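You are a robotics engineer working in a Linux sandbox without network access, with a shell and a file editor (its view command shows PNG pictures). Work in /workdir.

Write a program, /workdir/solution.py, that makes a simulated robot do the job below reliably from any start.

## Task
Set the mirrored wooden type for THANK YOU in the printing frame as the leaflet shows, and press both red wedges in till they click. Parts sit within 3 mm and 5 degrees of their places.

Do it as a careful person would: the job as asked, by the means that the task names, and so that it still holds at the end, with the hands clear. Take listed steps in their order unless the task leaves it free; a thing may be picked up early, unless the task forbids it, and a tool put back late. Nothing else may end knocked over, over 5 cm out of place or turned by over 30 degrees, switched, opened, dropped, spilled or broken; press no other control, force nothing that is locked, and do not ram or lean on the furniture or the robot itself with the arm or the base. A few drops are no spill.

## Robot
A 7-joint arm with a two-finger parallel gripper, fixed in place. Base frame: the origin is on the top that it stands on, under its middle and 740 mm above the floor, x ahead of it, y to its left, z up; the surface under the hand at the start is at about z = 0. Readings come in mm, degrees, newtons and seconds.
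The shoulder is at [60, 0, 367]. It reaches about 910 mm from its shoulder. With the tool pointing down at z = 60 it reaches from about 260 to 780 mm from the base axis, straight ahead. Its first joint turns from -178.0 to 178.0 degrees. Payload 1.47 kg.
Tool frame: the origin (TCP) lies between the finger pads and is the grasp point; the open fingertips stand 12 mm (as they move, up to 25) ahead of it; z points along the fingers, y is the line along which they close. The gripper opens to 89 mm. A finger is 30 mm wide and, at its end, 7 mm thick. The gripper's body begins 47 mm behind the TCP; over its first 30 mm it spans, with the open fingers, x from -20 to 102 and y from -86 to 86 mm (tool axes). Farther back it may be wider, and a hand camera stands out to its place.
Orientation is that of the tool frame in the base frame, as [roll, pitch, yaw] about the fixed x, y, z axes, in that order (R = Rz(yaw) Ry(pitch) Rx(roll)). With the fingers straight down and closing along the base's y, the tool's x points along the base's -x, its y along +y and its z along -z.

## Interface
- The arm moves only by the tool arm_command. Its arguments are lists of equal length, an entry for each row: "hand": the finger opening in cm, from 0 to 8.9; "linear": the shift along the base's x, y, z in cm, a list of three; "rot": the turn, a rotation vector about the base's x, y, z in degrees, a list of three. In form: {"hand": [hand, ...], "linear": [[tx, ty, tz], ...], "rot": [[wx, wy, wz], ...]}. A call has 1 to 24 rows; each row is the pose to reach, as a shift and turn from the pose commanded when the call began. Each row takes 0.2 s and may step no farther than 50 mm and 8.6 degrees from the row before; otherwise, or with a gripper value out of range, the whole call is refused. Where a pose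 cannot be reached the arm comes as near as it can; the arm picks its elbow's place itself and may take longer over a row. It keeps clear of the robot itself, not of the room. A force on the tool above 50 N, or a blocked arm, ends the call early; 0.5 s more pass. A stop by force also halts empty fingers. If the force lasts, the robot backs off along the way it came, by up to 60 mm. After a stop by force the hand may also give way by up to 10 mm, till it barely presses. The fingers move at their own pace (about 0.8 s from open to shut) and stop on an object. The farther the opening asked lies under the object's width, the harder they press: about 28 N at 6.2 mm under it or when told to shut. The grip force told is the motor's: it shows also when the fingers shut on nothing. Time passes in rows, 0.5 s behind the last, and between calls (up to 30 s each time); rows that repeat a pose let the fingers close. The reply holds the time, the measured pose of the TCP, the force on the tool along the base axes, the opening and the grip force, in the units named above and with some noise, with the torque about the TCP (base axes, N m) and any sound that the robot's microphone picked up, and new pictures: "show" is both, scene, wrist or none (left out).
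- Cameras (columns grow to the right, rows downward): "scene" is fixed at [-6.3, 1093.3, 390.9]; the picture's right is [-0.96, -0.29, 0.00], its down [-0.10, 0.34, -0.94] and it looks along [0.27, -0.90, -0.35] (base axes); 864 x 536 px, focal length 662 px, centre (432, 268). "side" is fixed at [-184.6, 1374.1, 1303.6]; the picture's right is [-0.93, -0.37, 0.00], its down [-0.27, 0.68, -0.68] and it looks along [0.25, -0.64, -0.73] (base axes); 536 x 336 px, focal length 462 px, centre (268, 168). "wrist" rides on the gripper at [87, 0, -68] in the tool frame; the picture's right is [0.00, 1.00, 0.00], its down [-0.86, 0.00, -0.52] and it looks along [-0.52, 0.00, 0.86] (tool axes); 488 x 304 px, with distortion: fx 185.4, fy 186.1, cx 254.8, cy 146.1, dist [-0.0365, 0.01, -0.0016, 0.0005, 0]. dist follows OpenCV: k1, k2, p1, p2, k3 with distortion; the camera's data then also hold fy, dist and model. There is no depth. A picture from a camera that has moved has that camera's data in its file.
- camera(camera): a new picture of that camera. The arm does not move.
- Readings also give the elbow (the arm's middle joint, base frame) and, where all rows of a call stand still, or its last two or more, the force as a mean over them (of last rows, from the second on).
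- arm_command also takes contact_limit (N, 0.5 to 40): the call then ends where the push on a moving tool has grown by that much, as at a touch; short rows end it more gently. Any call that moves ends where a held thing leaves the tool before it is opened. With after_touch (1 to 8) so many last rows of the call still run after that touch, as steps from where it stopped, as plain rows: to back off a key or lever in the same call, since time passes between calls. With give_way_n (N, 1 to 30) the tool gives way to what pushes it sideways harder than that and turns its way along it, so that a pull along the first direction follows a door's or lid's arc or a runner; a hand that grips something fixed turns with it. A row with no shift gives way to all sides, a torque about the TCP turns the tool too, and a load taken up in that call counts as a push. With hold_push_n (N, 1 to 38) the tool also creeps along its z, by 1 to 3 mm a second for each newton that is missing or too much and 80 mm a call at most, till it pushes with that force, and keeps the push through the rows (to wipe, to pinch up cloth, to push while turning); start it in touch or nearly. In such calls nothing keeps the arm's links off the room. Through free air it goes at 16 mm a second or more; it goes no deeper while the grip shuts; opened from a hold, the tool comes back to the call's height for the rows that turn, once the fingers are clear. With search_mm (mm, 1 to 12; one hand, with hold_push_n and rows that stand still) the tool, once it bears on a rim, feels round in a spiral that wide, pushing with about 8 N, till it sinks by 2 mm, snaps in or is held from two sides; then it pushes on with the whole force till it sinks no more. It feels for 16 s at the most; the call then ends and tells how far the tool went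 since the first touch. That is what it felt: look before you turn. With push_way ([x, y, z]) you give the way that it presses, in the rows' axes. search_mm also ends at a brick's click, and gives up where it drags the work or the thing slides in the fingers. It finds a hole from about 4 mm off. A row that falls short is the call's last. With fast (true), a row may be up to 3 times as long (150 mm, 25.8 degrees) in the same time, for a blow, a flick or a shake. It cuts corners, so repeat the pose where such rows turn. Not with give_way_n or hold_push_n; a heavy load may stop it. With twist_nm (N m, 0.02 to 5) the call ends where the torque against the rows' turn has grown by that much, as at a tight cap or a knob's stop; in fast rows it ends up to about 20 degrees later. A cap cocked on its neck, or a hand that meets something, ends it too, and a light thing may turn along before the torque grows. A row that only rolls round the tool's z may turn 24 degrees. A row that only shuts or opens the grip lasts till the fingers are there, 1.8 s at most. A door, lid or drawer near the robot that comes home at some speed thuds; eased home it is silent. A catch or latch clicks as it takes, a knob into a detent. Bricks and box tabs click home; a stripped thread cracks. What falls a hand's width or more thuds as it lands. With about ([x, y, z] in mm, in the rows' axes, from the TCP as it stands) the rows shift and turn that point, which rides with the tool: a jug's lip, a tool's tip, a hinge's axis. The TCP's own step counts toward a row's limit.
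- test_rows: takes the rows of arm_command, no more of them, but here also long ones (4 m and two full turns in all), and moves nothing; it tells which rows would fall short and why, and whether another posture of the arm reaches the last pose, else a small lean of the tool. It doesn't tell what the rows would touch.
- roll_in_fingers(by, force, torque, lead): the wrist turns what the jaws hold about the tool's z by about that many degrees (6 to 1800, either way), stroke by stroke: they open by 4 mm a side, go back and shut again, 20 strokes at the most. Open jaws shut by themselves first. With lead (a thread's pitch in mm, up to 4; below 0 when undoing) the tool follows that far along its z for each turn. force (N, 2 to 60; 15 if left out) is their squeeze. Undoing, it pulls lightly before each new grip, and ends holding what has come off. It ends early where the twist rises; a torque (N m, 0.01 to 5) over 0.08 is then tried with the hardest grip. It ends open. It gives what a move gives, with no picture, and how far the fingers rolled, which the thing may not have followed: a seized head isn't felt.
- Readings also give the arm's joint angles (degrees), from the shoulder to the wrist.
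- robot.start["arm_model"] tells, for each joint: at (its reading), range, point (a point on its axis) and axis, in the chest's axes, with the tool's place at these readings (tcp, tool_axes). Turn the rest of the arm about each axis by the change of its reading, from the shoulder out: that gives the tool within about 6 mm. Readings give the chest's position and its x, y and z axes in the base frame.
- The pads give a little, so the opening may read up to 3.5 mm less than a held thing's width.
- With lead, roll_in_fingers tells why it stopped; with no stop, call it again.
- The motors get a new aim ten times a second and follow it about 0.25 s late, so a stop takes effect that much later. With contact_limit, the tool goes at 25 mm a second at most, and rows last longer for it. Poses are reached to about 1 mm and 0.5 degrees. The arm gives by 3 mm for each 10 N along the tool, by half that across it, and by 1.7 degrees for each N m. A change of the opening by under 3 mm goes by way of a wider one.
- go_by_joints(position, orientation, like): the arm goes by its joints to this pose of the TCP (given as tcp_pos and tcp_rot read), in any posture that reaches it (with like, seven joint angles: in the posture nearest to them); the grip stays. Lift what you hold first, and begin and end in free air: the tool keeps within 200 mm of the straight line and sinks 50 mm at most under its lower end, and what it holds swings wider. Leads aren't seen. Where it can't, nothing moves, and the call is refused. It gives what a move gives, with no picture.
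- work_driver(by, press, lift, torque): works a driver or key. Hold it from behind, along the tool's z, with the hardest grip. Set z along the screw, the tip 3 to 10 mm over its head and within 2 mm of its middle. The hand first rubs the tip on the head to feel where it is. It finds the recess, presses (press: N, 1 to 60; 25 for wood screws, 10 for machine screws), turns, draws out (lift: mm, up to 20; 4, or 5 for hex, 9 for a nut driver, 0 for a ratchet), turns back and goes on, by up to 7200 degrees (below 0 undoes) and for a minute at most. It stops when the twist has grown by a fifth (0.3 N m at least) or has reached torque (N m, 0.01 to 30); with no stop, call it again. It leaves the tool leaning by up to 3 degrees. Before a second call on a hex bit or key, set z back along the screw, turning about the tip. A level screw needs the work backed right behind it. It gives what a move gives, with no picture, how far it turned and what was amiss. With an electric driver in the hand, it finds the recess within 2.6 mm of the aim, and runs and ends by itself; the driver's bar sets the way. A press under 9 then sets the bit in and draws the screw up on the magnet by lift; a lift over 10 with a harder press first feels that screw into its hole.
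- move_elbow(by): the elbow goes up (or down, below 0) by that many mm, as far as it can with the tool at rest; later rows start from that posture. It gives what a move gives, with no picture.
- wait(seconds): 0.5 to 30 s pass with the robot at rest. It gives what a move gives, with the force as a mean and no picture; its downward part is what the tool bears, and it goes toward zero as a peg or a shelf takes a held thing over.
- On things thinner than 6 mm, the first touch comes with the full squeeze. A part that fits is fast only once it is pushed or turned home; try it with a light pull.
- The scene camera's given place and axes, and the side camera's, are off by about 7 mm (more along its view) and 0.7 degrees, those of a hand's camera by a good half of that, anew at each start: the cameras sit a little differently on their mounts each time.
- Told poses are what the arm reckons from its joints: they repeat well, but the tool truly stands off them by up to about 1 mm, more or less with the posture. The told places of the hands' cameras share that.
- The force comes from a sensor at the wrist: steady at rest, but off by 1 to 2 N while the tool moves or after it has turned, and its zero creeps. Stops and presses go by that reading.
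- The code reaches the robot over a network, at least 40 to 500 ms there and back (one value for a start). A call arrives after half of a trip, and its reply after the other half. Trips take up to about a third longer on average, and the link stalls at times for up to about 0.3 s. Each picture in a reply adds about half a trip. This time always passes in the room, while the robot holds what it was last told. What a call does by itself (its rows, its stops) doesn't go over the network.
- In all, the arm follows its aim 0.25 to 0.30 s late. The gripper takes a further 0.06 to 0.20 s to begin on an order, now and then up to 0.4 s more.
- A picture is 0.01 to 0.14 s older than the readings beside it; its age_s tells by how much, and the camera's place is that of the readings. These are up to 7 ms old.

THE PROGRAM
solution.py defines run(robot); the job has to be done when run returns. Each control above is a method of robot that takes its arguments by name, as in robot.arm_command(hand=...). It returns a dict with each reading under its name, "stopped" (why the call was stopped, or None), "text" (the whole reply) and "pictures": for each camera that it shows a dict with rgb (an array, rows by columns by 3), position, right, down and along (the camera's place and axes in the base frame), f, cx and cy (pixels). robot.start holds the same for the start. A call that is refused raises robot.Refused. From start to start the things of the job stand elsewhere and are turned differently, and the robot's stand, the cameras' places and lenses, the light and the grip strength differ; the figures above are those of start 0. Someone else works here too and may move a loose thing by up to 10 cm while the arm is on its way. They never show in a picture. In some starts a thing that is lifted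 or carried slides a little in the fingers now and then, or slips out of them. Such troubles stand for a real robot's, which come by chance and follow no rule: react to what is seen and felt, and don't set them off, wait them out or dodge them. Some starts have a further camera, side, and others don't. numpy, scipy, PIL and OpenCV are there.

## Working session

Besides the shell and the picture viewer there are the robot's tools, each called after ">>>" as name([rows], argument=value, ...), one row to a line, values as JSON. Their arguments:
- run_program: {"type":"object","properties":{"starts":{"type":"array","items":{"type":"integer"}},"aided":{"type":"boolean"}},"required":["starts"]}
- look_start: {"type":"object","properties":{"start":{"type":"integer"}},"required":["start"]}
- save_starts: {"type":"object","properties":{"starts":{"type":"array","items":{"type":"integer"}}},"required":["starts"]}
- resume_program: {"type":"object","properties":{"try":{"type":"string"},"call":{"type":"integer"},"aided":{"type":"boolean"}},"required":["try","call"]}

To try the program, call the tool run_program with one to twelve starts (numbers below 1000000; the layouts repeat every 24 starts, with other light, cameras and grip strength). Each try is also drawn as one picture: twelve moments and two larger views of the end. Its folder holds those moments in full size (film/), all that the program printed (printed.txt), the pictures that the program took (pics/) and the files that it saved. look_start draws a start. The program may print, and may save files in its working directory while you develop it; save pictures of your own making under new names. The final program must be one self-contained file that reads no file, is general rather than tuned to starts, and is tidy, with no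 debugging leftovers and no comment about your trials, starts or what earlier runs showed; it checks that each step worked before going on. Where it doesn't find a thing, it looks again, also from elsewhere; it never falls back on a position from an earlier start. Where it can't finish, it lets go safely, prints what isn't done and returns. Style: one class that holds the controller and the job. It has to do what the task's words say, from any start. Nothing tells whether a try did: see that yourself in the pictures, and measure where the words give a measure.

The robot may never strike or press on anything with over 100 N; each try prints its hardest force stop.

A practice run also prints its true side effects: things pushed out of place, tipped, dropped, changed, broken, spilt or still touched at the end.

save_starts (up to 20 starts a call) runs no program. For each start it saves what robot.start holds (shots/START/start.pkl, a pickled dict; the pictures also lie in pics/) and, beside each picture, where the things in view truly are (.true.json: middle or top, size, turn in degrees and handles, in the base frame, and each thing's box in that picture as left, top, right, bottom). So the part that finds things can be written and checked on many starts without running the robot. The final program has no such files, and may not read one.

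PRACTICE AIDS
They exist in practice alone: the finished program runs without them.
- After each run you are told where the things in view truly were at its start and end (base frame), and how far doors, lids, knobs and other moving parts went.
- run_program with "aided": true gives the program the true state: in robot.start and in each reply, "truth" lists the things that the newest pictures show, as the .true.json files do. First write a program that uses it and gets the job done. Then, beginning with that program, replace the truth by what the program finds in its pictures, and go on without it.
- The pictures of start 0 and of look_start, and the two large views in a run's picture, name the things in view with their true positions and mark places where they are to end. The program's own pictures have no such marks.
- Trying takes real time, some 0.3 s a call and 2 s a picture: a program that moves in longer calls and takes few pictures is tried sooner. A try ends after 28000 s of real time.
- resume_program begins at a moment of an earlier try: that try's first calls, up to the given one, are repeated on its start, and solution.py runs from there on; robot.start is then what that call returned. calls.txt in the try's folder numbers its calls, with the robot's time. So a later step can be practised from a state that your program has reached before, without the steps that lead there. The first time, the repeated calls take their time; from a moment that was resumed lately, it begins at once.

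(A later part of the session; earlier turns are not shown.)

>>> run_program(starts=[1,2,7,12,14,20])

```text
start 1: the program ran to its end; ended at 528 s after 328 calls; force stops 0; side effects: none; picture: runs/010_start1/film.png
truly, at the start (base frame, mm): letter t block middle [610.0, 304.0, 12.0], turned -18.0 degrees; letter h block middle [597.0, 210.0, 12.0], turned 36.0 degrees; letter a block middle [147.0, 528.0, 12.0], turned -160.0 degrees; letter n block middle [449.0, 369.0, 12.0], turned 134.0 degrees; letter k block middle [273.0, 319.0, 12.0], turned 27.0 degrees; letter y block middle [719.0, 398.0, 12.0], turned -47.0 degrees; letter o block middle [141.0, 340.0, 12.0], turned 127.0 degrees; letter u block middle [316.0, 81.0, 12.0], turned 152.0 degrees; diamond block middle [703.0, 314.0, 12.0], turned -9.0 degrees; locking wedge middle [555.0, 418.0, 11.0], turned -10.0 degrees; locking wedge middle [357.0, 361.0, 11.0], turned -18.0 degrees; printing frame middle [420.0, 245.0, 9.0], turned 0.0 degrees; letter l block middle [735.0, 250.0, 12.0], turned 6.0 degrees; printing leaflet middle [500.0, 580.0, 133.0], turned -1.0 degrees
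truly, at the end (base frame, mm): letter t block middle [496.0, 278.0, 20.0], turned 0.0 degrees; letter h block middle [464.0, 279.0, 20.0], turned 0.0 degrees; letter a block middle [431.0, 279.0, 20.0], turned 0.0 degrees; letter n block middle [396.0, 279.0, 20.0], turned -180.0 degrees; letter k block middle [363.0, 279.0, 20.0], turned 0.0 degrees; letter y block middle [494.0, 212.0, 20.0], turned 0.0 degrees; letter o block middle [459.0, 211.0, 20.0], turned 0.0 degrees; letter u block middle [425.0, 212.0, 20.0], turned 0.0 degrees; diamond block middle [378.0, 212.0, 20.0], turned 0.0 degrees; locking wedge middle [555.0, 418.0, 11.0], turned -10.0 degrees; locking wedge middle [377.0, 380.0, 11.0], turned 5.0 degrees; printing frame middle [420.0, 245.0, 9.0], turned 0.0 degrees; printing leaflet middle [500.0, 580.0, 133.0], turned -1.0 degrees; letter e block middle [105.0, 248.0, 12.0], turned -4.0 degrees; letter l block middle [735.0, 250.0, 12.0], turned 6.0 degrees
2.93 aside 0
wedge: the piece has slid in the fingers.
[395] put down [385.9 379.2   0. ] 5.45
[406]   stock w(379,379,1.00) 4 leads [(119, 364), (123, 561), (793, -117)]
[406] pick wedge [378.8 379.    0. ] 5.52 1.00 open 55.00 twist 45.23 stage False
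[416]   grip [7.3 0.7 6.5] [ 0.  -4.8  0.3] 0.82 (0, 0, 0)
[416]   frame [-0.3 -0.2 -0.1] 0.04 1.00
[416]   seat room -4.52 aside 0
wedge: the piece has slid in the fingers.
[416] put down [385.  379.9   0. ] 5.18
[426]   stock w(378,379,1.00) 4 leads [(793, -117), (123, 561), (119, 364)]
[426] pick wedge [377.7 378.7   0. ] 4.96 1.00 open 55.00 twist 45.87 stage False
[436]   grip [ 6.9 -0.   5.4] [ 0.  -5.5 -0.1] 0.79 (0, 0, 0)
[436]   frame [ 0.3  0.2 -0.5] -0.01 1.00
[436]   seat room -2.85 aside 0
wedge: the piece has slid in the fingers.
[436] put down [384.8 380.1   0. ] 5.22
[446]   stock w(378,380,1.00) 4 leads [(119, 364), (123, 561), (793, -117)]
[446] pick wedge [377.7 379.7   0. ] 5.05 1.00 open 55.00 twist 45.87 stage False
[456]   grip [7.9 1.2 7.3] [ 0.  -6.4  0.3] 0.81 (0, 0, 0)
[456]   frame [ 0.1 -0.3 -0.2] -0.03 1.00
[456]   seat room -4.80 aside 0
wedge: the piece has slid in the fingers.
[456] put down [384.9 380.    0. ] 5.56
[466]   stock w(377,378,1.00) 4 leads [(793, -117), (123, 561), (119, 364)]
[466] pick wedge [376.7 378.4   0. ] 5.63 1.00 open 55.00 twist 45.27 stage False
[476]   grip [ 7.3 -0.3  6.5] [ 0.  -5.3 -0. ] 0.80 (0, 0, 0)
[476]   frame [-0.   0.3 -0.3] -0.03 1.00
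[476]   seat room -3.65 aside 0
wedge: the piece has slid in the fingers.
[476] put down [386.1 379.    0. ] 5.27
[486]   stock w(378,379,1.00) 4 leads [(119, 364), (123, 561), (793, -117)]
[486] pick wedge [378.5 378.7   0. ] 5.86 1.00 open 55.00 twist 44.90 stage False
[496]   grip [6.3 0.  4.6] [ 0.  -5.8  0.3] 0.79 (0, 0, 0)
[496]   frame [-0.1 -0.1 -0.3] 0.07 1.00
[496]   seat room -2.44 aside 0
wedge: the piece has slid in the fingers.
[496] put down [385.2 379.8   0. ] 5.13
[506]   stock w(379,379,1.00) 4 leads [(793, -117), (123, 561), (119, 364)]
[506] pick wedge [378.6 379.2   0. ] 4.69 1.00 open 55.00 twist 46.11 stage False
[516]   grip [6.6 0.6 5.3] [ 0.  -5.6  0.2] 0.82 (0, 0, 0)
[516]   frame [ 0.3 -0.1 -0.1] -0.06 1.00
[516]   seat room -3.20 aside 0
wedge: the piece has slid in the fingers.
[516] put down [384.5 380.4   0. ] 5.18
[526]   stock w(377,380,1.00) 4 leads [(119, 364), (123, 561), (793, -117)]
Not done: wedge could not be set. Still to set: wedge, wedge.
[528] cpu 32.49 views 58

start 2: the program ran to its end; ended at 346 s after 249 calls; force stops 0; side effects: none; picture: runs/010_start2/film.png
truly, at the start (base frame, mm): letter t block middle [136.0, 787.0, 12.0], turned -108.0 degrees; letter h block middle [422.0, 129.0, 12.0], turned 65.0 degrees; letter a block middle [273.0, 616.0, 12.0], turned 118.0 degrees; letter n block middle [311.0, 440.0, 12.0], turned -86.0 degrees; letter k block middle [-14.0, 526.0, 12.0], turned -102.0 degrees; letter y block middle [221.0, 106.0, 12.0], turned 28.0 degrees; letter o block middle [165.0, 575.0, 12.0], turned -176.0 degrees; letter u block middle [-15.0, 681.0, 12.0], turned -29.0 degrees; diamond block middle [288.0, 299.0, 12.0], turned -21.0 degrees; locking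 wedge middle [251.0, 548.0, 11.0], turned -161.0 degrees; locking wedge middle [51.0, 523.0, 11.0], turned 60.0 degrees; printing frame middle [145.0, 380.0, 9.0], turned -90.0 degrees; letter e block middle [148.0, 695.0, 12.0], turned -94.0 degrees
truly, at the end (base frame, mm): letter t block middle [179.0, 304.0, 20.0], turned -90.0 degrees; letter h block middle [178.0, 336.0, 20.0], turned 90.0 degrees; letter a block middle [178.0, 369.0, 20.0], turned -90.0 degrees; letter n block middle [178.0, 404.0, 20.0], turned -90.0 degrees; letter k block middle [178.0, 437.0, 20.0], turned -90.0 degrees; letter y block middle [382.0, 138.0, 12.0], turned 49.0 degrees; letter o block middle [165.0, 575.0, 12.0], turned -176.0 degrees; letter u block middle [-15.0, 681.0, 12.0], turned -29.0 degrees; diamond block middle [288.0, 299.0, 12.0], turned -21.0 degrees; locking wedge middle [251.0, 548.0, 11.0], turned -161.0 degrees; locking wedge middle [51.0, 523.0, 11.0], turned 60.0 degrees; letter l block middle [150.0, 65.0, 12.0], turned -84.0 degrees; printing leaflet middle [494.0, 477.0, 133.0], turned -87.0 degrees; printing frame middle [145.0, 380.0, 9.0], turned -90.0 degrees

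[274]   test [381.3 136.5  36.2] 154.32 would fall short: row 13, 14, 15, 16, 17 (row 13: joint 7 at its end (1 is at the shoulder); short by 0.0 mm and 64.0 degrees; another posture of the arm reaches the last pose)
[275]   stock Y(382,137,0.95) 8 leads []
[275]   test [381.6 136.6  36.2] 154.27 would fall short: row 13, 14, 15, 16 (row 13: joint 7 at its end (1 is at the shoulder); short by 1.0 mm and 51.0 degrees; another posture of the arm reaches the last pose)
[275] pick Y [382.3 137.3   0. ] 48.74 0.95 open 50.00 twist -115.66 stage True
[282] put down [311.9 197.4   0. ] 63.74
[291]   test [311.4 196.5  36.2] 154.26 would fall short: row 13, 14, 15, 16, 17 (row 13: joint 7 at its end (1 is at the shoulder); short by 0.0 mm and 63.0 degrees; another posture of the arm reaches the last pose)
[293]   stock D(288,299,0.90) Y(312,197,0.95) 8 leads []
[293]   test [311.2 196.3  36.2] 154.33 would fall short: row 13, 14, 15, 16, 17 (row 13: joint 7 at its end (1 is at the shoulder); short by 0.0 mm and 63.0 degrees; another posture of the arm reaches the last pose)
[293] pick Y [311.6 197.2   0. ] 63.68 0.95 open 50.00 twist -115.59 stage True
[300] put down [382.  137.3   0. ] 48.68
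[309]   test [381.3 136.5  36.2] 154.34 would fall short: row 13, 14, 15, 16, 17 (row 13: joint 7 at its end (1 is at the shoulder); short by 2.0 mm and 63.0 degrees; another posture of the arm reaches the last pose)
[310]   stock Y(383,137,0.95) 8 leads []
[310]   test [381.9 136.4  36.2] 154.14 would fall short: row 13, 14, 15, 16 (row 13: joint 7 at its end (1 is at the shoulder); short by 0.0 mm and 51.0 degrees; another posture of the arm reaches the last pose)
[310] pick Y [382.6 137.1   0. ] 48.82 0.95 open 50.00 twist -115.79 stage True
[317] put down [312.1 197.2   0. ] 63.82
[327]   test [311.6 196.3  36.2] 154.13 would fall short: row 13, 14, 15, 16, 17 (row 13: joint 7 at its end (1 is at the shoulder); short by 0.0 mm and 63.0 degrees; another posture of the arm reaches the last pose)
[328]   stock D(288,299,0.90) Y(312,197,0.95) 8 leads []
[328]   test [311.3 196.1  36.2] 153.65 would fall short: row 13, 14, 15, 16 (row 13: joint 7 at its end (1 is at the shoulder); short by 1.0 mm and 50.0 degrees; another posture of the arm reaches the last pose)
[328] pick Y [311.7 197.    0. ] 64.32 0.95 open 50.00 twist -116.27 stage True
[335] put down [382.1 137.    0. ] 49.32
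Not done: Y could not be set. Still to set: Y, O, U, D, wedge, wedge.
[346] cpu 26.95 views 32

start 7: the program ran to its end; ended at 212 s after 118 calls; force stops 0; side effects: none; picture: runs/010_start7/film.png
truly, at the start (base frame, mm): letter t block middle [258.0, 511.0, 12.0], turned -87.0 degrees; letter h block middle [178.0, 82.0, 12.0], turned -141.0 degrees; letter a block middle [63.0, 466.0, 12.0], turned 35.0 degrees; letter n block middle [342.0, 132.0, 12.0], turned -89.0 degrees; letter k block middle [523.0, 617.0, 12.0], turned 167.0 degrees; letter y block middle [265.0, 44.0, 12.0], turned 25.0 degrees; letter o block middle [299.0, 438.0, 12.0], turned 157.0 degrees; letter u block middle [129.0, 297.0, 12.0], turned 178.0 degrees; diamond block middle [458.0, 33.0, 12.0], turned 22.0 degrees; locking wedge middle [407.0, 310.0, 11.0], turned 118.0 degrees; locking wedge middle [333.0, 546.0, 11.0], turned -22.0 degrees; letter e block middle [248.0, 595.0, 12.0], turned -94.0 degrees; printing frame middle [245.0, 280.0, 9.0], turned -90.0 degrees
truly, at the end (base frame, mm): letter t block middle [279.0, 204.0, 20.0], turned -90.0 degrees; letter h block middle [278.0, 236.0, 20.0], turned -90.0 degrees; letter a block middle [279.0, 269.0, 20.0], turned -89.0 degrees; letter n block middle [278.0, 304.0, 20.0], turned -90.0 degrees; letter k block middle [523.0, 617.0, 12.0], turned 167.0 degrees; letter y block middle [265.0, 44.0, 12.0], turned 25.0 degrees; letter o block middle [299.0, 438.0, 12.0], turned 157.0 degrees; letter u block middle [129.0, 297.0, 12.0], turned 178.0 degrees; diamond block middle [458.0, 33.0, 12.0], turned 22.0 degrees; locking wedge middle [407.0, 310.0, 11.0], turned 118.0 degrees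; locking wedge middle [333.0, 546.0, 11.0], turned -22.0 degrees; letter e block middle [248.0, 595.0, 12.0], turned -94.0 degrees; printing leaflet middle [578.0, 347.0, 133.0], turned -88.0 degrees; printing frame middle [245.0, 280.0, 9.0], turned -90.0 degrees
; tcp_rot: [179.9, -0.1, 151.8]; force: [0.5, -0.2, 0.4]; torque: [-0.03, 0.02, 0.01]; gripper_width: 30.1; finger_force: 0.1; joint angles: [55.1, 20.0, 13.2, 141.3, -13.0, 19.6, -72.0]; elbow: [135.0, 128.0, 625.0]; joints allow a turn about the tool's z of: [300.0, -140.0]; chest position: [-0.0, -0.2, 367.1]; chest axes: [[1.0, -0.0001, 0.0], [0.0001, 1.0, 0.0], [0.0, 0.0, 1.0]]; stopped in row 10: the held thing left the tool; the commanded pose is now the measured one
A: the piece slipped out of the fingers.
[137]   stock U(131,296,0.90) A(136,430,0.95) 10 leads [(510, 593), (197, 384)]
[140]   stock A(135,430,0.94) U(130,297,0.89) 10 leads [(197, 384), (510, 593)]
[140] pick A [134.9 430.    0. ] 4.00 0.94 open 56.00 twist -103.74 stage False
[152]   grip [-0.3  0.   0.1] [0.  0.1 0.2] 0.82 (0, 0, 0)
[152]   frame [ 0.4  0.4 -1.7] 0.04 0.97
[152]   seat room 1.84 aside 0
[156]   depth 6.34 [-0.1  0.  -0.5]
[159]   home [-0.8 -0.4  0.6] [ 0.3  2.8 -0.5] 
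[162]   frame [-0.2 -0.1 -1.6] -0.14 0.99
[162]   sits A [-0.4 -0. ] 0.23 0.97
[164]   stock N(342,132,0.94) 9 leads [(510, 593), (197, 384)]
[164] pick N [342.2 131.6   0. ] 89.83 0.94 open 56.00 twist -64.74 stage False
[175]   grip [ 0.3  0.2 -0.5] [ 0.   0.5 -1.1] 0.65 (4, -8, 20)
[175]   frame [ 0.5 -0.4 -2.2] 0.05 0.97
[175]   seat room 2.55 aside 0
[182]   depth 5.66 [0.5 0.1 0.1]
[185]   home [-0.8  0.1  0.4] [ 0.7  2.4 -0.9] 
[188]   frame [-0.3  0.6 -1.8] 0.02 1.00
[188]   sits N [-0.8 -0.3] 0.48 0.96
[188] search K [197.9 384.5  81.5] 1 1 6
[190]   stock O(299,437,0.89) w(334,545,0.97) 8 leads [(510, 593)]
[190] search K [510.1 593.2  12. ] 0 1 6
[194]   stock K(523,616,0.86) w(334,546,1.00) 9 leads []
K: no grasp reaches the piece.
[194]   stock K(523,616,0.85) w(334,546,1.00) 9 leads []
K: no grasp reaches the piece.
[194]   stock K(523,617,0.85) w(334,546,1.00) 9 leads []
K: no grasp reaches the piece.
[194]   stock K(523,616,0.86) w(334,546,1.00) 9 leads []
K: no grasp reaches the piece.
[194]   stock K(523,616,0.85) w(334,546,1.00) 9 leads []
K: no grasp reaches the piece.
[194]   stock K(523,616,0.85) w(334,546,1.00) 9 leads []
K: no grasp reaches the piece.
[194]   stock K(523,616,0.86) w(334,546,1.00) 9 leads []
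K: no grasp reaches the piece.
[194]   stock K(523,617,0.85) w(334,546,1.00) 9 leads []
K: no grasp reaches the piece.
[194]   stock K(523,617,0.86) w(334,546,1.00) 9 leads []
Not done: K could not be set. Still to set: K, Y, O, U, D, wedge, wedge.
[212] cpu 44.08 views 31

start 12: the program ran to its end; ended at 368 s after 239 calls; force stops 0; side effects: none; picture: runs/010_start12/film.png
truly, at the start (base frame, mm): letter t block middle [546.0, -369.0, 12.0], turned 15.0 degrees; letter h block middle [314.0, -106.0, 12.0], turned -68.0 degrees; letter a block middle [640.0, -307.0, 12.0], turned 107.0 degrees; letter n block middle [383.0, -363.0, 12.0], turned 169.0 degrees; letter k block middle [847.0, -222.0, 12.0], turned 125.0 degrees; letter y block middle [217.0, -423.0, 12.0], turned -57.0 degrees; letter o block middle [577.0, -199.0, 12.0], turned -154.0 degrees; letter u block middle [615.0, -374.0, 12.0], turned -41.0 degrees; diamond block middle [182.0, -327.0, 12.0], turned -132.0 degrees; locking wedge middle [262.0, -287.0, 11.0], turned 124.0 degrees; locking wedge middle [426.0, -421.0, 11.0], turned -172.0 degrees; printing frame middle [430.0, -245.0, 9.0], turned -180.0 degrees; printing leaflet middle [421.0, -580.0, 133.0], turned 179.0 degrees; letter l block middle [115.0, -250.0, 12.0], turned -174.0 degrees; letter e block middle [745.0, -248.0, 12.0], turned 176.0 degrees
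truly, at the end (base frame, mm): letter t block middle [354.0, -278.0, 20.0], turned -180.0 degrees; letter h block middle [386.0, -278.0, 20.0], turned 0.0 degrees; letter a block middle [419.0, -278.0, 20.0], turned -180.0 degrees; letter n block middle [454.0, -278.0, 20.0], turned -180.0 degrees; letter k block middle [487.0, -279.0, 20.0], turned -180.0 degrees; letter y block middle [356.0, -212.0, 20.0], turned -180.0 degrees; letter o block middle [391.0, -211.0, 20.0], turned 0.0 degrees; letter u block middle [424.0, -212.0, 20.0], turned -180.0 degrees; diamond block middle [472.0, -212.0, 20.0], turned 0.0 degrees; locking wedge middle [513.0, -278.0, 19.0], turned 180.0 degrees; locking wedge middle [512.0, -211.0, 19.0], turned -180.0 degrees; printing frame middle [430.0, -245.0, 9.0], turned -180.0 degrees; printing leaflet middle [421.0, -580.0, 133.0], turned 179.0 degrees; letter e block middle [745.0, -248.0, 12.0], turned 176.0 degrees; letter l block middle [115.0, -250.0, 12.0], turned -174.0 degrees
.7  1.  -0.1] [0.  1.2 0.1] 0.91 (0, 0, 0)
[332]   frame [ 0.3 -0.1 -0.8] 0.06 1.00
[332]   seat room 2.12 aside 0
[337]   depth 5.86 [ 0.3  0.  -0.1]
[339]   !! t: 338.9; tcp_pos: [524.0, -278.6, 44.3]; tcp_rot: [-179.9, 1.0, -0.2]; force: [-1.8, 2.2, 8.1]; torque: [0.07, 0.06, -0.03]; gripper_width: 38.8; finger_force: 21.4; joint angles: [-40.5, 42.0, 9.6, 108.8, -13.5, 31.2, -21.4]; elbow: [244.0, -144.9, 549.9]; joints allow a turn about the tool's z of: [240.0, -180.0]; chest position: [0.0, -0.2, 367.1]; chest axes: [[1.0, 0.0, 0.0001], [0.0, 1.0, -0.0001], [-0.0001, 0.0001, 1.0]]; heard: snap
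[339]   home [-0.9  0.2 -0.1] [-1.8  2.2  8.1] snap
[342]   frame [-0.1 -0.1 -0.7] -0.04 1.00
[342]   sits wedge 1.0
[344]   stock w(427,-422,1.00) 3 leads []
[344] pick wedge [ 426.9 -421.8    0. ] 7.97 1.00 open 55.00 twist -56.10 stage False
[354]   grip [ 0.6  1.7 -0.1] [0.  0.7 0. ] 0.89 (0, 0, 0)
[354]   frame [ 0.1  0.4 -0.9] -0.00 0.95
[354]   seat room 2.29 aside 0
[358]   depth 6.37 [ 0.1 -0.1 -0.3]
[361]   !! t: 360.6; tcp_pos: [523.4, -211.4, 44.5]; tcp_rot: [180.0, 0.7, 0.0]; force: [-4.0, 1.7, 10.0]; torque: [0.05, 0.13, -0.04]; gripper_width: 38.8; finger_force: 21.6; joint angles: [-34.3, 37.8, 9.3, 117.1, -13.3, 26.7, -15.1]; elbow: [247.0, -116.9, 567.2]; joints allow a turn about the tool's z of: [240.0, -190.0]; chest position: [-0.1, -0.2, 367.1]; chest axes: [[1.0, 0.0, 0.0002], [0.0, 1.0, -0.0001], [-0.0002, 0.0001, 1.0]]; heard: snap
[361]   home [-0.4  0.5  0. ] [-4.   1.7 10. ] snap
[364]   frame [-0.  -0.4 -0.6] 0.06 1.00
[364]   sits wedge 1.0
[366]   frame [-0.6  0.1 -0.6] -0.00 0.88
[366]   sits T [ 0.1 -0.7] 0.57 0.90
[366]   frame [ 0.   0.  -0.6] 0.01 0.93
[366]   sits H [ 0.1 -0.3] 0.51 0.95
[366]   frame [-0.   0.  -0.6] 0.00 0.93
[366]   sits A [ 0.1 -0.4] 0.15 0.96
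[366]   frame [ 0.  -0.  -0.6] 0.00 0.93
[366]   sits N [ 0.  -0.4] 0.31 0.95
[366]   frame [-0.  -0.  -0.6] -0.00 0.93
[366]   sits K [-0.   0.4] 0.10 0.93
[366]   frame [-0.  -0.  -0.6] 0.00 0.93
[366]   sits Y [ 0.4 -0.5] 0.27 0.87
[366]   frame [ 0.   0.  -0.6] 0.00 0.93
[366]   sits O [ 0.7 -0.5] 0.59 0.95
[366]   frame [-0.  -0.  -0.6] -0.00 0.93
[366]   sits U [ 0.6 -0.1] 0.07 0.95
[366]   frame [ 0.   0.  -0.6] 0.00 0.93
[366]   sits D [ 0.9 -0. ] 0.03 0.92
[366]   frame [ 0.  -0.  -0.6] -0.00 0.93
[366]   sits wedge 1.0
[366]   frame [ 0.   0.  -0.6] 0.00 0.93
[366]   sits wedge 1.0
THANK YOU is set and both wedges have clicked.
[368] cpu 27.53 views 43

start 14: the program ran to its end; ended at 524 s after 249 calls; force stops 0; side effects: none; picture: runs/010_start14/film.png
truly, at the start (base frame, mm): letter t block middle [140.0, 565.0, 12.0], turned -14.0 degrees; letter h block middle [70.0, 500.0, 12.0], turned 172.0 degrees; letter a block middle [541.0, 480.0, 12.0], turned 136.0 degrees; letter n block middle [169.0, 126.0, 12.0], turned 134.0 degrees; letter k block middle [631.0, 459.0, 12.0], turned 129.0 degrees; letter y block middle [257.0, 210.0, 12.0], turned 87.0 degrees; letter o block middle [372.0, 505.0, 12.0], turned 172.0 degrees; letter u block middle [406.0, 640.0, 12.0], turned -32.0 degrees; diamond block middle [337.0, 238.0, 12.0], turned 100.0 degrees; locking wedge middle [332.0, 619.0, 11.0], turned 10.0 degrees; locking wedge middle [406.0, 363.0, 11.0], turned -163.0 degrees; printing frame middle [230.0, 378.0, 9.0], turned -135.0 degrees; printing leaflet middle [524.0, 192.0, 133.0], turned -136.0 degrees; letter e block middle [455.0, 599.0, 12.0], turned -139.0 degrees
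truly, at the end (base frame, mm): letter t block middle [200.0, 301.0, 20.0], turned -135.0 degrees; letter h block middle [223.0, 323.0, 20.0], turned -135.0 degrees; letter a block middle [246.0, 347.0, 20.0], turned -135.0 degrees; letter n block middle [270.0, 372.0, 20.0], turned 46.0 degrees; letter k block middle [509.0, 425.0, 20.0], turned 145.0 degrees; letter y block middle [257.0, 210.0, 12.0], turned 87.0 degrees; letter o block middle [372.0, 505.0, 12.0], turned 172.0 degrees; letter u block middle [406.0, 640.0, 12.0], turned -32.0 degrees; diamond block middle [337.0, 238.0, 12.0], turned 100.0 degrees; locking wedge middle [332.0, 619.0, 11.0], turned 10.0 degrees; locking wedge middle [406.0, 363.0, 11.0], turned -163.0 degrees; printing leaflet middle [524.0, 192.0, 133.0], turned -136.0 degrees; letter l block middle [11.0, 152.0, 12.0], turned -129.0 degrees; printing frame middle [230.0, 378.0, 9.0], turned -135.0 degrees
ck  7 leads []
[374] search K [280.  693.8   0. ] 0 0 4
[379]   stock  7 leads []
[379] search K [ 84.6 663.1   0. ] 0 0 3
[384]   stock  7 leads []
[384] search K [-55.4 523.4   0. ] 0 0 2
[388]   stock  7 leads []
[388] search K [-86.5 328.1   0. ] 0 0 1
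[392]   stock  7 leads []
[392] search K [179.2  61.8   0. ] 0 0 0
[398]   stock  7 leads []
K: the piece was not found.
[398]   stock  7 leads []
[398]   stock  7 leads [(500, 393)]
[398] search K [500.2 393.7  12. ] 0 0 7
[406]   stock  7 leads []
[406] search K [545.7 427.5   0. ] 0 0 6
[409]   stock  7 leads []
[409] search K [456.1 603.8   0. ] 0 0 5
[413]   stock  7 leads []
[413] search K [280.  693.8   0. ] 0 0 4
[418]   stock  7 leads []
[418] search K [ 84.6 663.1   0. ] 0 0 3
[423]   stock  7 leads []
[423] search K [-55.4 523.4   0. ] 0 0 2
[427]   stock  7 leads []
[427] search K [-86.5 328.1   0. ] 0 0 1
[431]   stock  7 leads []
[431] search K [179.2  61.8   0. ] 0 0 0
[437]   stock  7 leads []
K: the piece was not found.
[437]   stock  7 leads []
[437] straighten [69.7, -66.7, -47.7, 158.4, -43.3, 82.2, 56.3]
[445]    -> [63.8, -12.1, 1.9, 122.8, 0.1, 69.4, 56.3]
[445]   stock  7 leads [(500, 393)]
[445] search K [500.2 393.9  12. ] 0 0 7
[449]   stock  7 leads []
[449] search K [545.7 427.5   0. ] 0 0 6
[452]   stock  7 leads []
[452] search K [456.1 603.8   0. ] 0 0 5
[456]   stock  7 leads []
[456] search K [280.  693.8   0. ] 0 0 4
[462]   stock  7 leads []
[462] search K [ 84.6 663.1   0. ] 0 0 3
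[467]   stock  7 leads []
[467] search K [-55.4 523.4   0. ] 0 0 2
[472]   stock  7 leads []
[472] search K [-86.5 328.1   0. ] 0 0 1
[476]   stock  7 leads []
[476] search K [179.2  61.8   0. ] 0 0 0
[481]   stock  7 leads []
K: the piece was not found.
[481]   stock  7 leads []
[481]   stock  7 leads [(500, 393)]
[481] search K [500.2 393.6  12. ] 0 0 7
[488]   stock  7 leads []
[488] search K [545.7 427.5   0. ] 0 0 6
[492]   stock  7 leads []
[492] search K [456.1 603.8   0. ] 0 0 5
[496]   stock  7 leads []
[496] search K [280.  693.8   0. ] 0 0 4
[500]   stock  7 leads []
[500] search K [ 84.6 663.1   0. ] 0 0 3
[506]   stock  7 leads []
[506] search K [-55.4 523.4   0. ] 0 0 2
[510]   stock  7 leads []
[510] search K [-86.5 328.1   0. ] 0 0 1
[514]   stock  7 leads []
[514] search K [179.2  61.8   0. ] 0 0 0
[520]   stock  7 leads []
K: the piece was not found.
[520]   stock  7 leads []
Not done: K could not be set. Still to set: K, Y, O, U, D, wedge, wedge.
[524] cpu 109.51 views 89

start 20: the program ran to its end; ended at 369 s after 191 calls; force stops 0; side effects: none; picture: runs/010_start20/film.png
truly, at the start (base frame, mm): letter t block middle [280.0, 326.0, 12.0], turned -157.0 degrees; letter h block middle [807.0, 361.0, 12.0], turned 176.0 degrees; letter a block middle [168.0, 476.0, 12.0], turned 14.0 degrees; letter n block middle [461.0, 379.0, 12.0], turned -164.0 degrees; letter k block middle [340.0, 210.0, 12.0], turned 91.0 degrees; letter y block middle [656.0, 392.0, 12.0], turned 45.0 degrees; letter o block middle [366.0, 306.0, 12.0], turned -1.0 degrees; letter u block middle [123.0, 277.0, 12.0], turned 100.0 degrees; diamond block middle [754.0, 242.0, 12.0], turned -28.0 degrees; locking wedge middle [703.0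, 338.0, 11.0], turned 79.0 degrees; locking wedge middle [540.0, 363.0, 11.0], turned -156.0 degrees; printing frame middle [520.0, 245.0, 9.0], turned 0.0 degrees; letter e block middle [205.0, 248.0, 12.0], turned -4.0 degrees; printing leaflet middle [512.0, 580.0, 133.0], turned -7.0 degrees
truly, at the end (base frame, mm): letter t block middle [595.0, 279.0, 20.0], turned 0.0 degrees; letter h block middle [564.0, 202.0, 26.0], turned 179.0 degrees; letter a block middle [168.0, 476.0, 12.0], turned 14.0 degrees; letter n block middle [461.0, 379.0, 12.0], turned -164.0 degrees; letter k block middle [340.0, 210.0, 12.0], turned 91.0 degrees; letter y block middle [656.0, 392.0, 12.0], turned 45.0 degrees; letter o block middle [366.0, 306.0, 12.0], turned -1.0 degrees; letter u block middle [123.0, 277.0, 12.0], turned 100.0 degrees; diamond block middle [754.0, 242.0, 12.0], turned -28.0 degrees; locking wedge middle [703.0, 338.0, 11.0], turned 79.0 degrees; locking wedge middle [540.0, 363.0, 11.0], turned -156.0 degrees; letter e block middle [205.0, 248.0, 12.0], turned -4.0 degrees; printing leaflet middle [512.0, 580.0, 133.0], turned -7.0 degrees; printing frame middle [520.0, 245.0, 9.0], turned 0.0 degrees
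261.  434.3   0. ] 0 0 1
[261]   stock O(366,306,0.96) 11 leads []
[261] search H [199.7 246.3   0. ] 0 0 0
[263]   stock K(339,210,0.95) 11 leads []
H: the piece was not found.
[263]   stock K(339,210,0.95) 11 leads []
[263]   stock  11 leads []
[263] search H [199.7 246.3   0. ] 0 0 7
[269]   stock K(340,210,0.95) 11 leads []
[269] search H [260.5  58.2   0. ] 0 0 6
[274]   stock  11 leads []
[274] search H [420.4 -58.3   0. ] 0 0 5
[277]   stock  11 leads []
[277] search H [618.1 -58.6   0. ] 0 0 4
[281]   stock  11 leads []
[281] search H [778.3  57.4   0. ] 0 0 3
[285]   stock  11 leads []
[285] search H [839.7 245.5   0. ] 0 0 2
[289]   stock  11 leads []
[289] search H [778.8 433.6   0. ] 0 0 1
[292]   stock w(702,339,0.99) 11 leads []
[292] search H [261.  434.3   0. ] 0 0 0
[296]   stock O(366,306,0.96) 11 leads []
H: the piece was not found.
[296]   stock O(366,306,0.96) 11 leads []
[296] straighten [99.5, 12.9, -44.8, 126.7, 12.6, 44.8, 83.6]
[302]    -> [33.3, 8.5, -5.6, 99.5, 1.0, 72.3, 82.9]
[302]   stock  11 leads []
[302] search H [260.5  58.2   0. ] 0 0 7
[305]   stock  11 leads []
[305] search H [420.4 -58.3   0. ] 0 0 6
[308]   stock  11 leads []
[308] search H [618.1 -58.6   0. ] 0 0 5
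[314]   stock  11 leads []
[314] search H [778.3  57.4   0. ] 0 0 4
[320]   stock  11 leads []
[320] search H [839.7 245.5   0. ] 0 0 3
[324]   stock  11 leads []
[324] search H [778.8 433.6   0. ] 0 0 2
[326]   stock w(702,338,0.99) 11 leads []
[326] search H [261.  434.3   0. ] 0 0 1
[330]   stock O(366,306,0.96) 11 leads []
[330] search H [199.7 246.3   0. ] 0 0 0
[333]   stock K(340,210,0.95) 11 leads []
H: the piece was not found.
[333]   stock K(340,210,0.95) 11 leads []
[333]   stock  11 leads []
[333] search H [199.7 246.3   0. ] 0 0 7
[339]   stock K(340,210,0.95) 11 leads []
[339] search H [260.5  58.2   0. ] 0 0 6
[343]   stock  11 leads []
[343] search H [420.4 -58.3   0. ] 0 0 5
[346]   stock  11 leads []
[346] search H [618.1 -58.6   0. ] 0 0 4
[350]   stock  11 leads []
[350] search H [778.3  57.4   0. ] 0 0 3
[355]   stock  11 leads []
[355] search H [839.7 245.5   0. ] 0 0 2
[359]   stock  11 leads []
[359] search H [778.8 433.6   0. ] 0 0 1
[362]   stock w(702,338,0.99) 11 leads []
[362] search H [261.  434.3   0. ] 0 0 0
[366]   stock O(365,306,0.95) 11 leads []
H: the piece was not found.
[366]   stock O(365,306,0.95) 11 leads []
Not done: H could not be set. Still to set: H, A, N, K, Y, O, U, D, wedge, wedge.
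[368] cpu 75.82 views 81
```

```bash
cd /workdir; for s in 1 2 7 12 14 20; do echo "== $s"; grep -nE '!!|slid|slipped|: the|: a |put down|straighten|->|grip' runs/010_start$s/printed.txt | grep -v 'heard: snap' | sed -E 's/tcp_rot.*gripper_width/.. w/; s/elbow.*\]\];//' | cut -c1-260 | head -32; done
```

```text
== 1
16:T: the piece slipped out of the fingers.
19:[57]   grip [0.3 0.1 0.6] [-0.  -1.   0.2] 0.92 (0, 0, 0)
28:[81]   grip [ 0.1 -0.1 -2.5] [ 0.   2.3 -0.1] 0.80 (0, 0, 0)
40:[122]   grip [-0.3 -0.2  1.5] [-0.   0.7  0.3] 0.82 (0, 0, 0)
49:[148]   grip [-0.1  0.4  1.1] [-0.   1.  -0.2] 0.80 (0, 0, 0)
58:[172]   grip [ 0.5 -0.1  0.6] [ 0.  -0.8 -0.1] 0.86 (0, 0, 0)
67:[195] put down [590.5 320.9   0. ] -46.84
70:[220]   grip [ 1.1 -0.2  1.1] [-0.  -0.6  0.6] 0.91 (0, 0, 0)
79:[249]   grip [-0.2  0.4  1.1] [-0.  -0.2 -0. ] 0.80 (0, 0, 0)
90:[278]   !! t: 278.1; tcp_pos: [393.8, 169.5, 80.6]; .. w: 30.0; finger_force: 0.1; joint angles: [-26.2, 24.7, 45.9, 145.1, -47.3, 24.4, -60.5];  stopped in row 22: the held thing left the tool; the commanded pose is now the measured one
91:U: the piece slipped out of the fingers.
93:[278] straighten [-26.2, 24.7, 45.9, 145.1, -47.3, 24.4, -60.5]
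94:[284]    -> [36.8, -8.1, -2.3, 118.6, -0.6, 69.4, -60.1]
99:[300]   grip [-0.4  0.4  0.6] [ 0.  -4.5 -0.1] 0.67 (4, -8, 20)
110:[327] put down [591.  320.1   0. ] 176.02
113:[352]   grip [1.6 0.4 1.2] [ 0.  -1.   0.1] 0.95 (0, 0, 0)
122:[375]   grip [8.6 0.4 7.6] [-0.  -6.2  0.1] 0.82 (0, 0, 0)
125:wedge: the piece has slid in the fingers.
126:[375] put down [385.5 379.5   0. ] 5.16
129:[395]   grip [ 6.3 -0.6  5.8] [-0.  -4.6  0.3] 0.80 (0, 0, 0)
132:wedge: the piece has slid in the fingers.
133:[395] put down [385.9 379.2   0. ] 5.45
136:[416]   grip [7.3 0.7 6.5] [ 0.  -4.8  0.3] 0.82 (0, 0, 0)
139:wedge: the piece has slid in the fingers.
140:[416] put down [385.  379.9   0. ] 5.18
143:[436]   grip [ 6.9 -0.   5.4] [ 0.  -5.5 -0.1] 0.79 (0, 0, 0)
146:wedge: the piece has slid in the fingers.
147:[436] put down [384.8 380.1   0. ] 5.22
150:[456]   grip [7.9 1.2 7.3] [ 0.  -6.4  0.3] 0.81 (0, 0, 0)
153:wedge: the piece has slid in the fingers.
154:[456] put down [384.9 380.    0. ] 5.56
157:[476]   grip [ 7.3 -0.3  6.5] [ 0.  -5.3 -0. ] 0.80 (0, 0, 0)
== 2
21:[52] put down [ 65.9 620.    0. ] -102.84
24:[75]   grip [-0.7  0.1  0.1] [-0.   1.7  0.2] 0.90 (0, 0, 0)
37:[95] put down [338.4 157.8   0. ] 74.86
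40:[117]   grip [-1.2  0.1  1.2] [-0.   0.5  0.4] 0.82 (0, 0, 0)
49:[144]   grip [-0.7  0.1  1.3] [-0.  -0.2 -0. ] 0.73 (0, 0, 0)
58:[165]   grip [-0.8  0.2  1.5] [ 0.   0.3 -0.8] 0.79 (0, 0, 0)
67:[188]   grip [-0.4  0.1  1. ] [-0.  -0.7 -0. ] 0.66 (4, -8, 20)
76:[211] put down [311.3 198.2   0. ] 63.56
81:[229] put down [381.7 137.8   0. ] 48.85
86:[247] put down [311.7 197.6   0. ] 63.81
91:[265] put down [382.  137.2   0. ] 48.69
96:[282] put down [311.9 197.4   0. ] 63.74
101:[300] put down [382.  137.3   0. ] 48.68
106:[317] put down [312.1 197.2   0. ] 63.82
111:[335] put down [382.1 137.    0. ] 49.32
== 7
18:[54]   grip [ 0.1  0.1 -1.3] [ 0.   1.3 -0.2] 0.83 (0, 0, 0)
27:[80] put down [397.1 233.3   0. ] 53.78
28:[92] straighten [99.6, 53.8, -65.3, 122.6, 51.8, 61.3, -52.4]
29:[99]    -> [55.4, -18.8, 0.7, 128.9, 0.3, 69.8, -52.8]
32:[111]   grip [-0.4  0.4 -3.6] [-0.   1.7 -0. ] 0.79 (0, 0, 0)
41:[137]   !! t: 137.4; tcp_pos: [197.9, 384.5, 81.5]; .. w: 30.1; finger_force: 0.1; joint angles: [55.1, 20.0, 13.2, 141.3, -13.0, 19.6, -72.0];  stopped in row 10: the held thing left the tool; the commanded pose is now the measured one
42:A: the piece slipped out of the fingers.
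46:[152]   grip [-0.3  0.   0.1] [0.  0.1 0.2] 0.82 (0, 0, 0)
55:[175]   grip [ 0.3  0.2 -0.5] [ 0.   0.5 -1.1] 0.65 (4, -8, 20)
== 12
16:[44]   grip [-0.7  0.  -0.3] [ 0.  -0.5 -0.2] 0.95 (0, 0, 0)
25:[68]   grip [0.1 0.9 0.3] [-0.  -0.6  0.1] 0.75 (4, 0, 0)
34:[93]   grip [-1.   1.2  1.6] [-0.  -0.5 -0.2] 0.75 (0, 0, 0)
43:N: the piece slipped out of the fingers.
46:[122]   grip [0.2 1.1 1. ] [ 0.  -0.3 -0.8] 0.68 (4, -8, 20)
59:[155] put down [ 656.6 -168.8    0. ] 124.88
60:[166] straighten [50.7, 75.6, -53.3, 117.5, 33.2, -7.4, 55.5]
61:[172]    -> [-32.4, -6.2, -1.1, 116.7, -0.3, 69.6, 55.7]
64:[185]   grip [0.2 0.6 0.7] [ 0.  -0.6 -0.4] 0.69 (4, -8, 20)
73:[207] put down [ 332.  -383.3    0. ] -42.73
76:[233]   grip [-1.   0.3 -0.3] [ 0.  -0.8 -0.1] 0.92 (0, 0, 0)
87:[259]   grip [-1.3  0.7  0.4] [ 0.   0.1 -0.2] 0.86 (0, 0, 0)
96:[284]   grip [-1.7  0.3 -0.3] [-0.   0.3 -0.3] 0.73 (0, 0, 0)
105:[309]   grip [-0.3  1.   1. ] [-0.   0.2 -0.2] 0.90 (0, 0, 0)
114:[332]   grip [ 0.7  1.  -0.1] [0.  1.2 0.1] 0.91 (0, 0, 0)
124:[354]   grip [ 0.6  1.7 -0.1] [0.  0.7 0. ] 0.89 (0, 0, 0)
== 14
16:[56]   grip [ 0.4  0.6 -1.1] [ 0.   0.9 -0.1] 0.90 (0, 0, 0)
25:[84]   grip [-0.5  0.5 -0.1] [-0.   0.6 -0.1] 0.86 (0, 0, 0)
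34:[113]   grip [-0.9  1.   0.4] [ 0.  -0.3 -0.3] 0.76 (0, 0, 0)
43:[150] put down [ 64.1 410.    0. ] 157.83
46:[181]   grip [-0.4  0.7 -0.5] [-0.  -0.1 -0.9] 0.74 (0, 0, 0)
55:[213] put down [507.1 429.5   0. ] 149.19
56:[219]   !! t: 218.8; tcp_pos: [503.8, 424.8, 85.9]; .. w: 21.8; finger_force: 0.0; joint angles: [66.4, 46.4, -25.7, 99.4, 38.1, 33.4, 139.1];  heard: thud; stopped in row 22: the held thing left the tool; the commanded pose is now the measured one
57:K: the piece slipped out of the fingers.
88:K: the piece was not found.
90:[271] straighten [68.6, -65.9, -47.0, 158.7, -42.5, 81.2, 55.8]
91:[279]    -> [64.1, -12.0, 1.7, 122.6, 0.3, 69.3, 55.6]
109:K: the piece was not found.
128:K: the piece was not found.
130:[354] straighten [69.9, -67.2, -47.9, 158.5, -43.5, 82.3, 56.6]
131:[362]    -> [64.1, -12.2, 1.5, 122.7, 0.4, 69.4, 56.2]
149:K: the piece was not found.
168:K: the piece was not found.
170:[437] straighten [69.7, -66.7, -47.7, 158.4, -43.3, 82.2, 56.3]
171:[445]    -> [63.8, -12.1, 1.9, 122.8, 0.1, 69.4, 56.3]
189:K: the piece was not found.
208:K: the piece was not found.
== 20
18:[59]   grip [-0.4  0.9 -1.4] [-0.   1.8  0.3] 0.87 (0, 0, 0)
28:[90] put down [454.5 111.8   0. ] -13.43
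29:[94]   !! t: 93.8; tcp_pos: [455.4, 126.2, 74.9]; .. w: 30.0; finger_force: 0.1; joint angles: [55.6, 47.1, -9.9, 151.2, 45.8, -54.5, 23.7];  stopped in row 17: the held thing left the tool; the commanded pose is now the measured one
30:H: the piece slipped out of the fingers.
32:[95] straighten [55.8, 45.9, -10.1, 151.6, 46.1, -54.1, 23.0]
33:[106]    -> [32.8, 8.4, -5.1, 99.6, 0.9, 72.0, 22.5]
65:H: the piece was not found.
84:H: the piece was not found.
103:H: the piece was not found.
105:[230] straighten [109.7, 37.0, -57.9, 106.4, 37.2, 57.8, 6.0]
106:[237]    -> [28.0, 8.2, 0.1, 99.8, 0.0, 71.8, 6.0]
124:H: the piece was not found.
143:H: the piece was not found.
145:[296] straighten [99.5, 12.9, -44.8, 126.7, 12.6, 44.8, 83.6]
146:[302]    -> [33.3, 8.5, -5.6, 99.5, 1.0, 72.3, 82.9]
164:H: the piece was not found.
183:H: the piece was not found.
```

```bash
cd /workdir && sed -n 10,22p runs/010_start1/printed.txt | cut -c1-700; echo; sed -n 119,130p runs/010_start1/printed.txt | cut -c1-300; echo; sed -n 38,47p runs/010_start12/printed.txt | cut -c1-300; echo; sed -n 50,62p runs/010_start14/printed.txt | cut -c1-300;  echo; sed -n 22,34p runs/010_start20/printed.txt | cut -c1-300; echo; sed -n 1,40p runs/010_start2/printed.txt | cut -c1-260
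```

```text
[26]   stock K(272,319,0.94) H(596,210,0.89) E(103,248,0.82) U(315,81,0.83) N(449,370,0.93) w(356,361,1.00) 9 leads [(152, 342), (726, 393), (159, 522), (247, 347), (119, 364), (123, 561), (731, 250), (793, -117)]
[26]   stock w(554,418,0.96) 9 leads [(143, 339), (793, -117), (731, 250), (123, 561), (119, 364), (247, 347), (159, 522), (726, 393)]
[26]   stock D(702,315,0.88) H(596,210,0.88) Y(719,399,0.81) T(610,304,0.86) O(139,340,0.78) 11 leads [(729, 249), (159, 522), (247, 347), (119, 364), (123, 561), (793, -117)]
[26]   stock L(735,250,0.96) D(702,315,0.92) H(596,210,0.94) Y(719,399,0.85) T(610,305,0.89) 12 leads [(793, -117), (123, 561), (119, 364), (247, 347), (159, 522)]
[39]   stock T(610,304,0.96) Y(719,399,0.88) H(596,210,0.88) 12 leads [(159, 522), (247, 347), (119, 364), (123, 561), (793, -117)]
[39] pick T [609.6 304.1   0. ] -18.07 0.96 open 56.00 twist 47.22 stage False
T: the piece slipped out of the fingers.
[47]   stock T(608,298,0.96) Y(719,399,0.85) H(596,209,0.87) w(554,419,0.97) 12 leads [(793, -117), (123, 561), (119, 364), (247, 347), (159, 522)]
[47] pick T [608.3 297.6   0. ] -20.22 0.96 open 56.00 twist 48.92 stage False
[57]   grip [0.3 0.1 0.6] [-0.  -1.   0.2] 0.92 (0, 0, 0)
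[57]   frame [-0.4 -0.4 -0.3] 0.06 0.99
[57]   seat room 1.37 aside 0
[62]   depth 6.89 [-0.2  0.2 -0.4]

[364]   sits D [-0.3  0.2] 0.31 0.93
[366]   stock w(356,361,1.00) 4 leads [(119, 364), (123, 561), (793, -117)]
[366] pick wedge [356.3 360.8   0. ] 161.83 1.00 open 55.00 twist 69.92 stage False
[375]   grip [8.6 0.4 7.6] [-0.  -6.2  0.1] 0.82 (0, 0, 0)
[375]   frame [ 0.2 -0.2 -0.3] 0.05 1.00
[375]   seat room -4.65 aside 0
wedge: the piece has slid in the fingers.
[375] put down [385.5 379.5   0. ] 5.16
[386]   stock w(376,379,1.00) 4 leads [(793, -117), (123, 561), (119, 364)]
[386] pick wedge [376.5 378.6   0. ] 4.84 1.00 open 55.00 twist 46.10 stage False
[395]   grip [ 6.3 -0.6  5.8] [-0.  -4.6  0.3] 0.80 (0, 0, 0)
[395]   frame [-0.2  0.1 -0.1] 0.01 1.00

[100]   home [-1.   0.3  2. ] [2.7 0.1 2.2] 
[103]   frame [ 0.7 -0.2 -0.6] -0.05 1.00
[103]   sits A [-0.3 -0.1] 0.03 0.96
[105]   stock N(383,-364,0.92) w(426,-423,0.70) w(263,-287,0.74) 9 leads [(207, -311), (839, -230)]
[105] pick N [ 382.8 -363.7    0. ] 168.27 0.92 open 56.00 twist -36.65 stage False
N: the piece slipped out of the fingers.
[113]   stock N(394,-368,0.90) 9 leads [(839, -230), (207, -311)]
[113] pick N [ 394.3 -367.5    0. ] 169.95 0.90 open 56.00 twist -37.62 stage False
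[122]   grip [0.2 1.1 1. ] [ 0.  -0.3 -0.8] 0.68 (4, -8, 20)
[122]   frame [-0.2 -0.  -0.5] 0.03 1.00

[190]   home [-0.8  0.1  0.5] [ 2.2  2.4 -0.4] 
[193]   frame [-0.2  0.1 -1.4] 0.09 1.00
[193]   sits N [-0.9 -0.1] 0.02 0.95
[204]   stock K(631,459,0.89) 8 leads [(110, 534)]
[204] pick K [630.5 459.4   0. ] 129.19 0.89 open 58.00 twist 164.57 stage True
[213] put down [507.1 429.5   0. ] 149.19
[219]   !! t: 218.8; tcp_pos: [503.8, 424.8, 85.9]; tcp_rot: [180.0, 9.4, -121.1]; force: [0.3, -0.3, 0.3]; torque: [0.02, 0.05, 0.01]; gripper_width: 21.8; finger_force: 0.0; joint angles: [66.4, 46.4, -25.7, 99.4, 38.1, 33.4, 139.1]; elbow: [179.1, 215.0, 535.0]; joints allow a turn about the tool
K: the piece slipped out of the fingers.
[219]   stock O(372,505,0.82) 7 leads [(518, 437), (110, 534)]
[219] search K [518.8 437.7  12. ] 1 4 7
[222]   stock O(372,505,0.89) w(406,364,0.77) 7 leads [(110, 534)]
[222] search K [110.6 534.2  12. ] 0 4 7
[225]   stock  7 leads []

[68]   home [ 0.4  0.2 -0. ] [-0.9 -0.3 -0.2] 
[71]   frame [ 0.   0.2 -1. ] -0.11 0.88
[71]   sits T [-0.6 -0.1] 0.52 0.94
[71]   test [788.4 362.2  29.5] 28.98 would fall short: row 17, 18, 19 (row 17: joint 7 at its end (1 is at the shoulder); short by 19.0 mm and 126.0 degrees; another posture of the arm reaches the last pose)
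[81]   stock H(807,362,0.97) 11 leads [(211, 263)]
[81] pick H [807.3 361.6   0. ] -3.43 0.97 open 66.00 twist 29.89 stage True
[90] put down [454.5 111.8   0. ] -13.43
[94]   !! t: 93.8; tcp_pos: [455.4, 126.2, 74.9]; tcp_rot: [-180.0, -49.7, -12.8]; force: [-0.2, -0.2, -0.1]; torque: [0.0, 0.0, 0.02]; gripper_width: 30.0; finger_force: 0.1; joint angles: [55.6, 47.1, -9.9, 151.2, 45.8, -54.5, 23.7]; elbow: [209.0, 201.0, 528.1]; joints allow a turn about the tool
H: the piece slipped out of the fingers.
[95]   stock  10 leads [(455, 126), (211, 263)]
[95] straighten [55.8, 45.9, -10.1, 151.6, 46.1, -54.1, 23.0]
[106]    -> [32.8, 8.4, -5.1, 99.6, 0.9, 72.0, 22.5]
[106] search H [455.4 126.2  74.9] 1 5 8

[0] survey [148. 380.] -90.00 0.6904301 [404. 456.] -86.00 0.76461923
[19] mount [-1.2 -1.2  2.5 -0.1  0.3  0.1] n [2, 3, 2, 2] rms 0.13
[22] mount [-1.9 -1.3  3.3 -0.1  0.5  0.2] n [2, 2, 3, 2, 3] rms 0.11
[22] mount [-1.9 -1.6  3.3 -0.2  0.4  0.1] n [2, 2, 2, 3] rms 0.09
[22] calibrated [145.1 379.5] -89.85 0.96 [-1.9 -1.6  3.3] [-0.2  0.4  0.1]
[22]   stock  0 leads [(146, 803), (-1, 697), (159, 714), (1, 544), (59, 548), (178, 595), (284, 637), (267, 565), (324, 463), (304, 323), (170, 101), (240, 131), (439, 158)]
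[22]   stock K(-15,525,0.92) U(-16,680,0.88) L(132,779,0.76) w(51,523,0.89) w(250,547,0.96) 5 leads [(306, 439), (280, 305), (264, 606), (234, 106), (161, 573), (145, 693), (439, 158), (170, 101), (324, 463), (284, 637)]
[22]   stock  5 leads [(147, 805), (154, 703), (171, 583), (279, 624), (319, 449), (315, 302), (434, 137), (170, 101), (234, 106), (280, 305)]
[22]   stock Y(221,105,0.80) D(289,299,0.80) 7 leads [(285, 608), (307, 438), (145, 691), (419, 129), (170, 101), (171, 583), (147, 805)]
[22]   stock O(165,575,0.94) D(289,299,0.80) w(250,548,0.99) 8 leads [(418, 132), (310, 452), (259, 606), (147, 805), (170, 101), (145, 691)]
[22]   stock D(288,299,0.90) N(311,440,0.94) E(148,695,0.94) 10 leads [(405, 144), (170, 101), (147, 805), (259, 606)]
[22]   stock  10 leads [(272, 610), (147, 805), (170, 101), (405, 144)]
[22]   stock D(288,299,0.95) Y(221,105,0.94) L(149,65,0.87) 11 leads [(405, 144), (170, 101), (147, 805), (272, 610)]
[22] search T [170.5 101.4  12. ] 3 9 7
[22] search T [405.3 144.5  12. ] 2 9 7
[33]   stock H(422,129,0.94) 12 leads [(272, 610), (147, 805)]
[33] search T [272.9 610.5  12. ] 1 9 7
[40]   stock A(272,616,0.94) N(311,439,0.85) T(133,789,0.88) 13 leads []
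[44]   stock T(136,787,0.96) 13 leads []
[44] pick T [136.4 786.7   0. ] -107.84 0.96 open 56.00 twist 12.45 stage True
[52] put down [ 65.9 620.    0. ] -102.84
[64]   stock T(66,621,0.95) U(-16,681,0.92) O(165,575,0.90) E(148,695,0.89) w(51,523,0.92) 13 leads []
[64] pick T [ 66.1 621.3   0. ] -102.63 0.95 open 56.00 twist 12.01 stage False
[75]   grip [-0.7  0.1  0.1] [-0.   1.7  0.2] 0.90 (0, 0, 0)
[75]   frame [-0.2  0.  -0.5] -0.12 0.91
[75]   seat room 1.58 aside 0
[79]   depth 5.46 [ 0.3  0.4 -0.2]
[82]   home [-0.2 -0.1  0.7] [ 1.   2.4 -0.1] 
[85]   frame [ 0.3 -0.2 -0.4] -0.07 0.94
[85]   sits T [-0.1  0.1] 0.62 0.94
[85]   test [421.9 127.2  36.2] 134.28 would fall short: row 13, 14 (row 13: joint 7 at its end (1 is at the shoulder); short by 0.0 mm and 8.0 degrees; another posture of the arm reaches the last pose)
[85]   test [423.1 130.   36.2] 134.59 would fall short: row 13, 14 (row 13: joint 7 at its end (1 is at the shoulder); short by 0.0 mm and 7.0 degrees; another posture of the arm reaches the last pose)
[88]   stock H(422,129,0.94) 12 leads []
[88]   test [421.7 127.3  36.2] 134.53 would fall short: row 13, 14, 15, 16, 17, 18, 19 (row 13: joint 7 at its end (1 is at the shoulder); short by 1.0 mm and 85.0 degrees; another posture of the arm reaches the last pose)
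[88]   test [423.  130.   36.2] 134.85 would fall short: row 13, 14, 15, 16, 17, 18, 19 (row 13: joint 7 at its end (1 is at the shoulder); short by 0.0 mm and 84.0 degrees; another posture of the arm reaches the last pose)
[88] pick H [422.4 128.7   0. ] 64.86 0.94 open 49.00 twist -135.31 stage True
[95] put down [338.4 157.8   0. ] 74.86
[108]   stock H(339,158,0.93) 12 leads []
[108] pick H [339.  157.8   0. ] 75.11 0.93 open 56.00 twist -45.43 stage False
[117]   grip [-1.2  0.1  1.2] [-0.   0.5  0.4] 0.82 (0, 0, 0)
```

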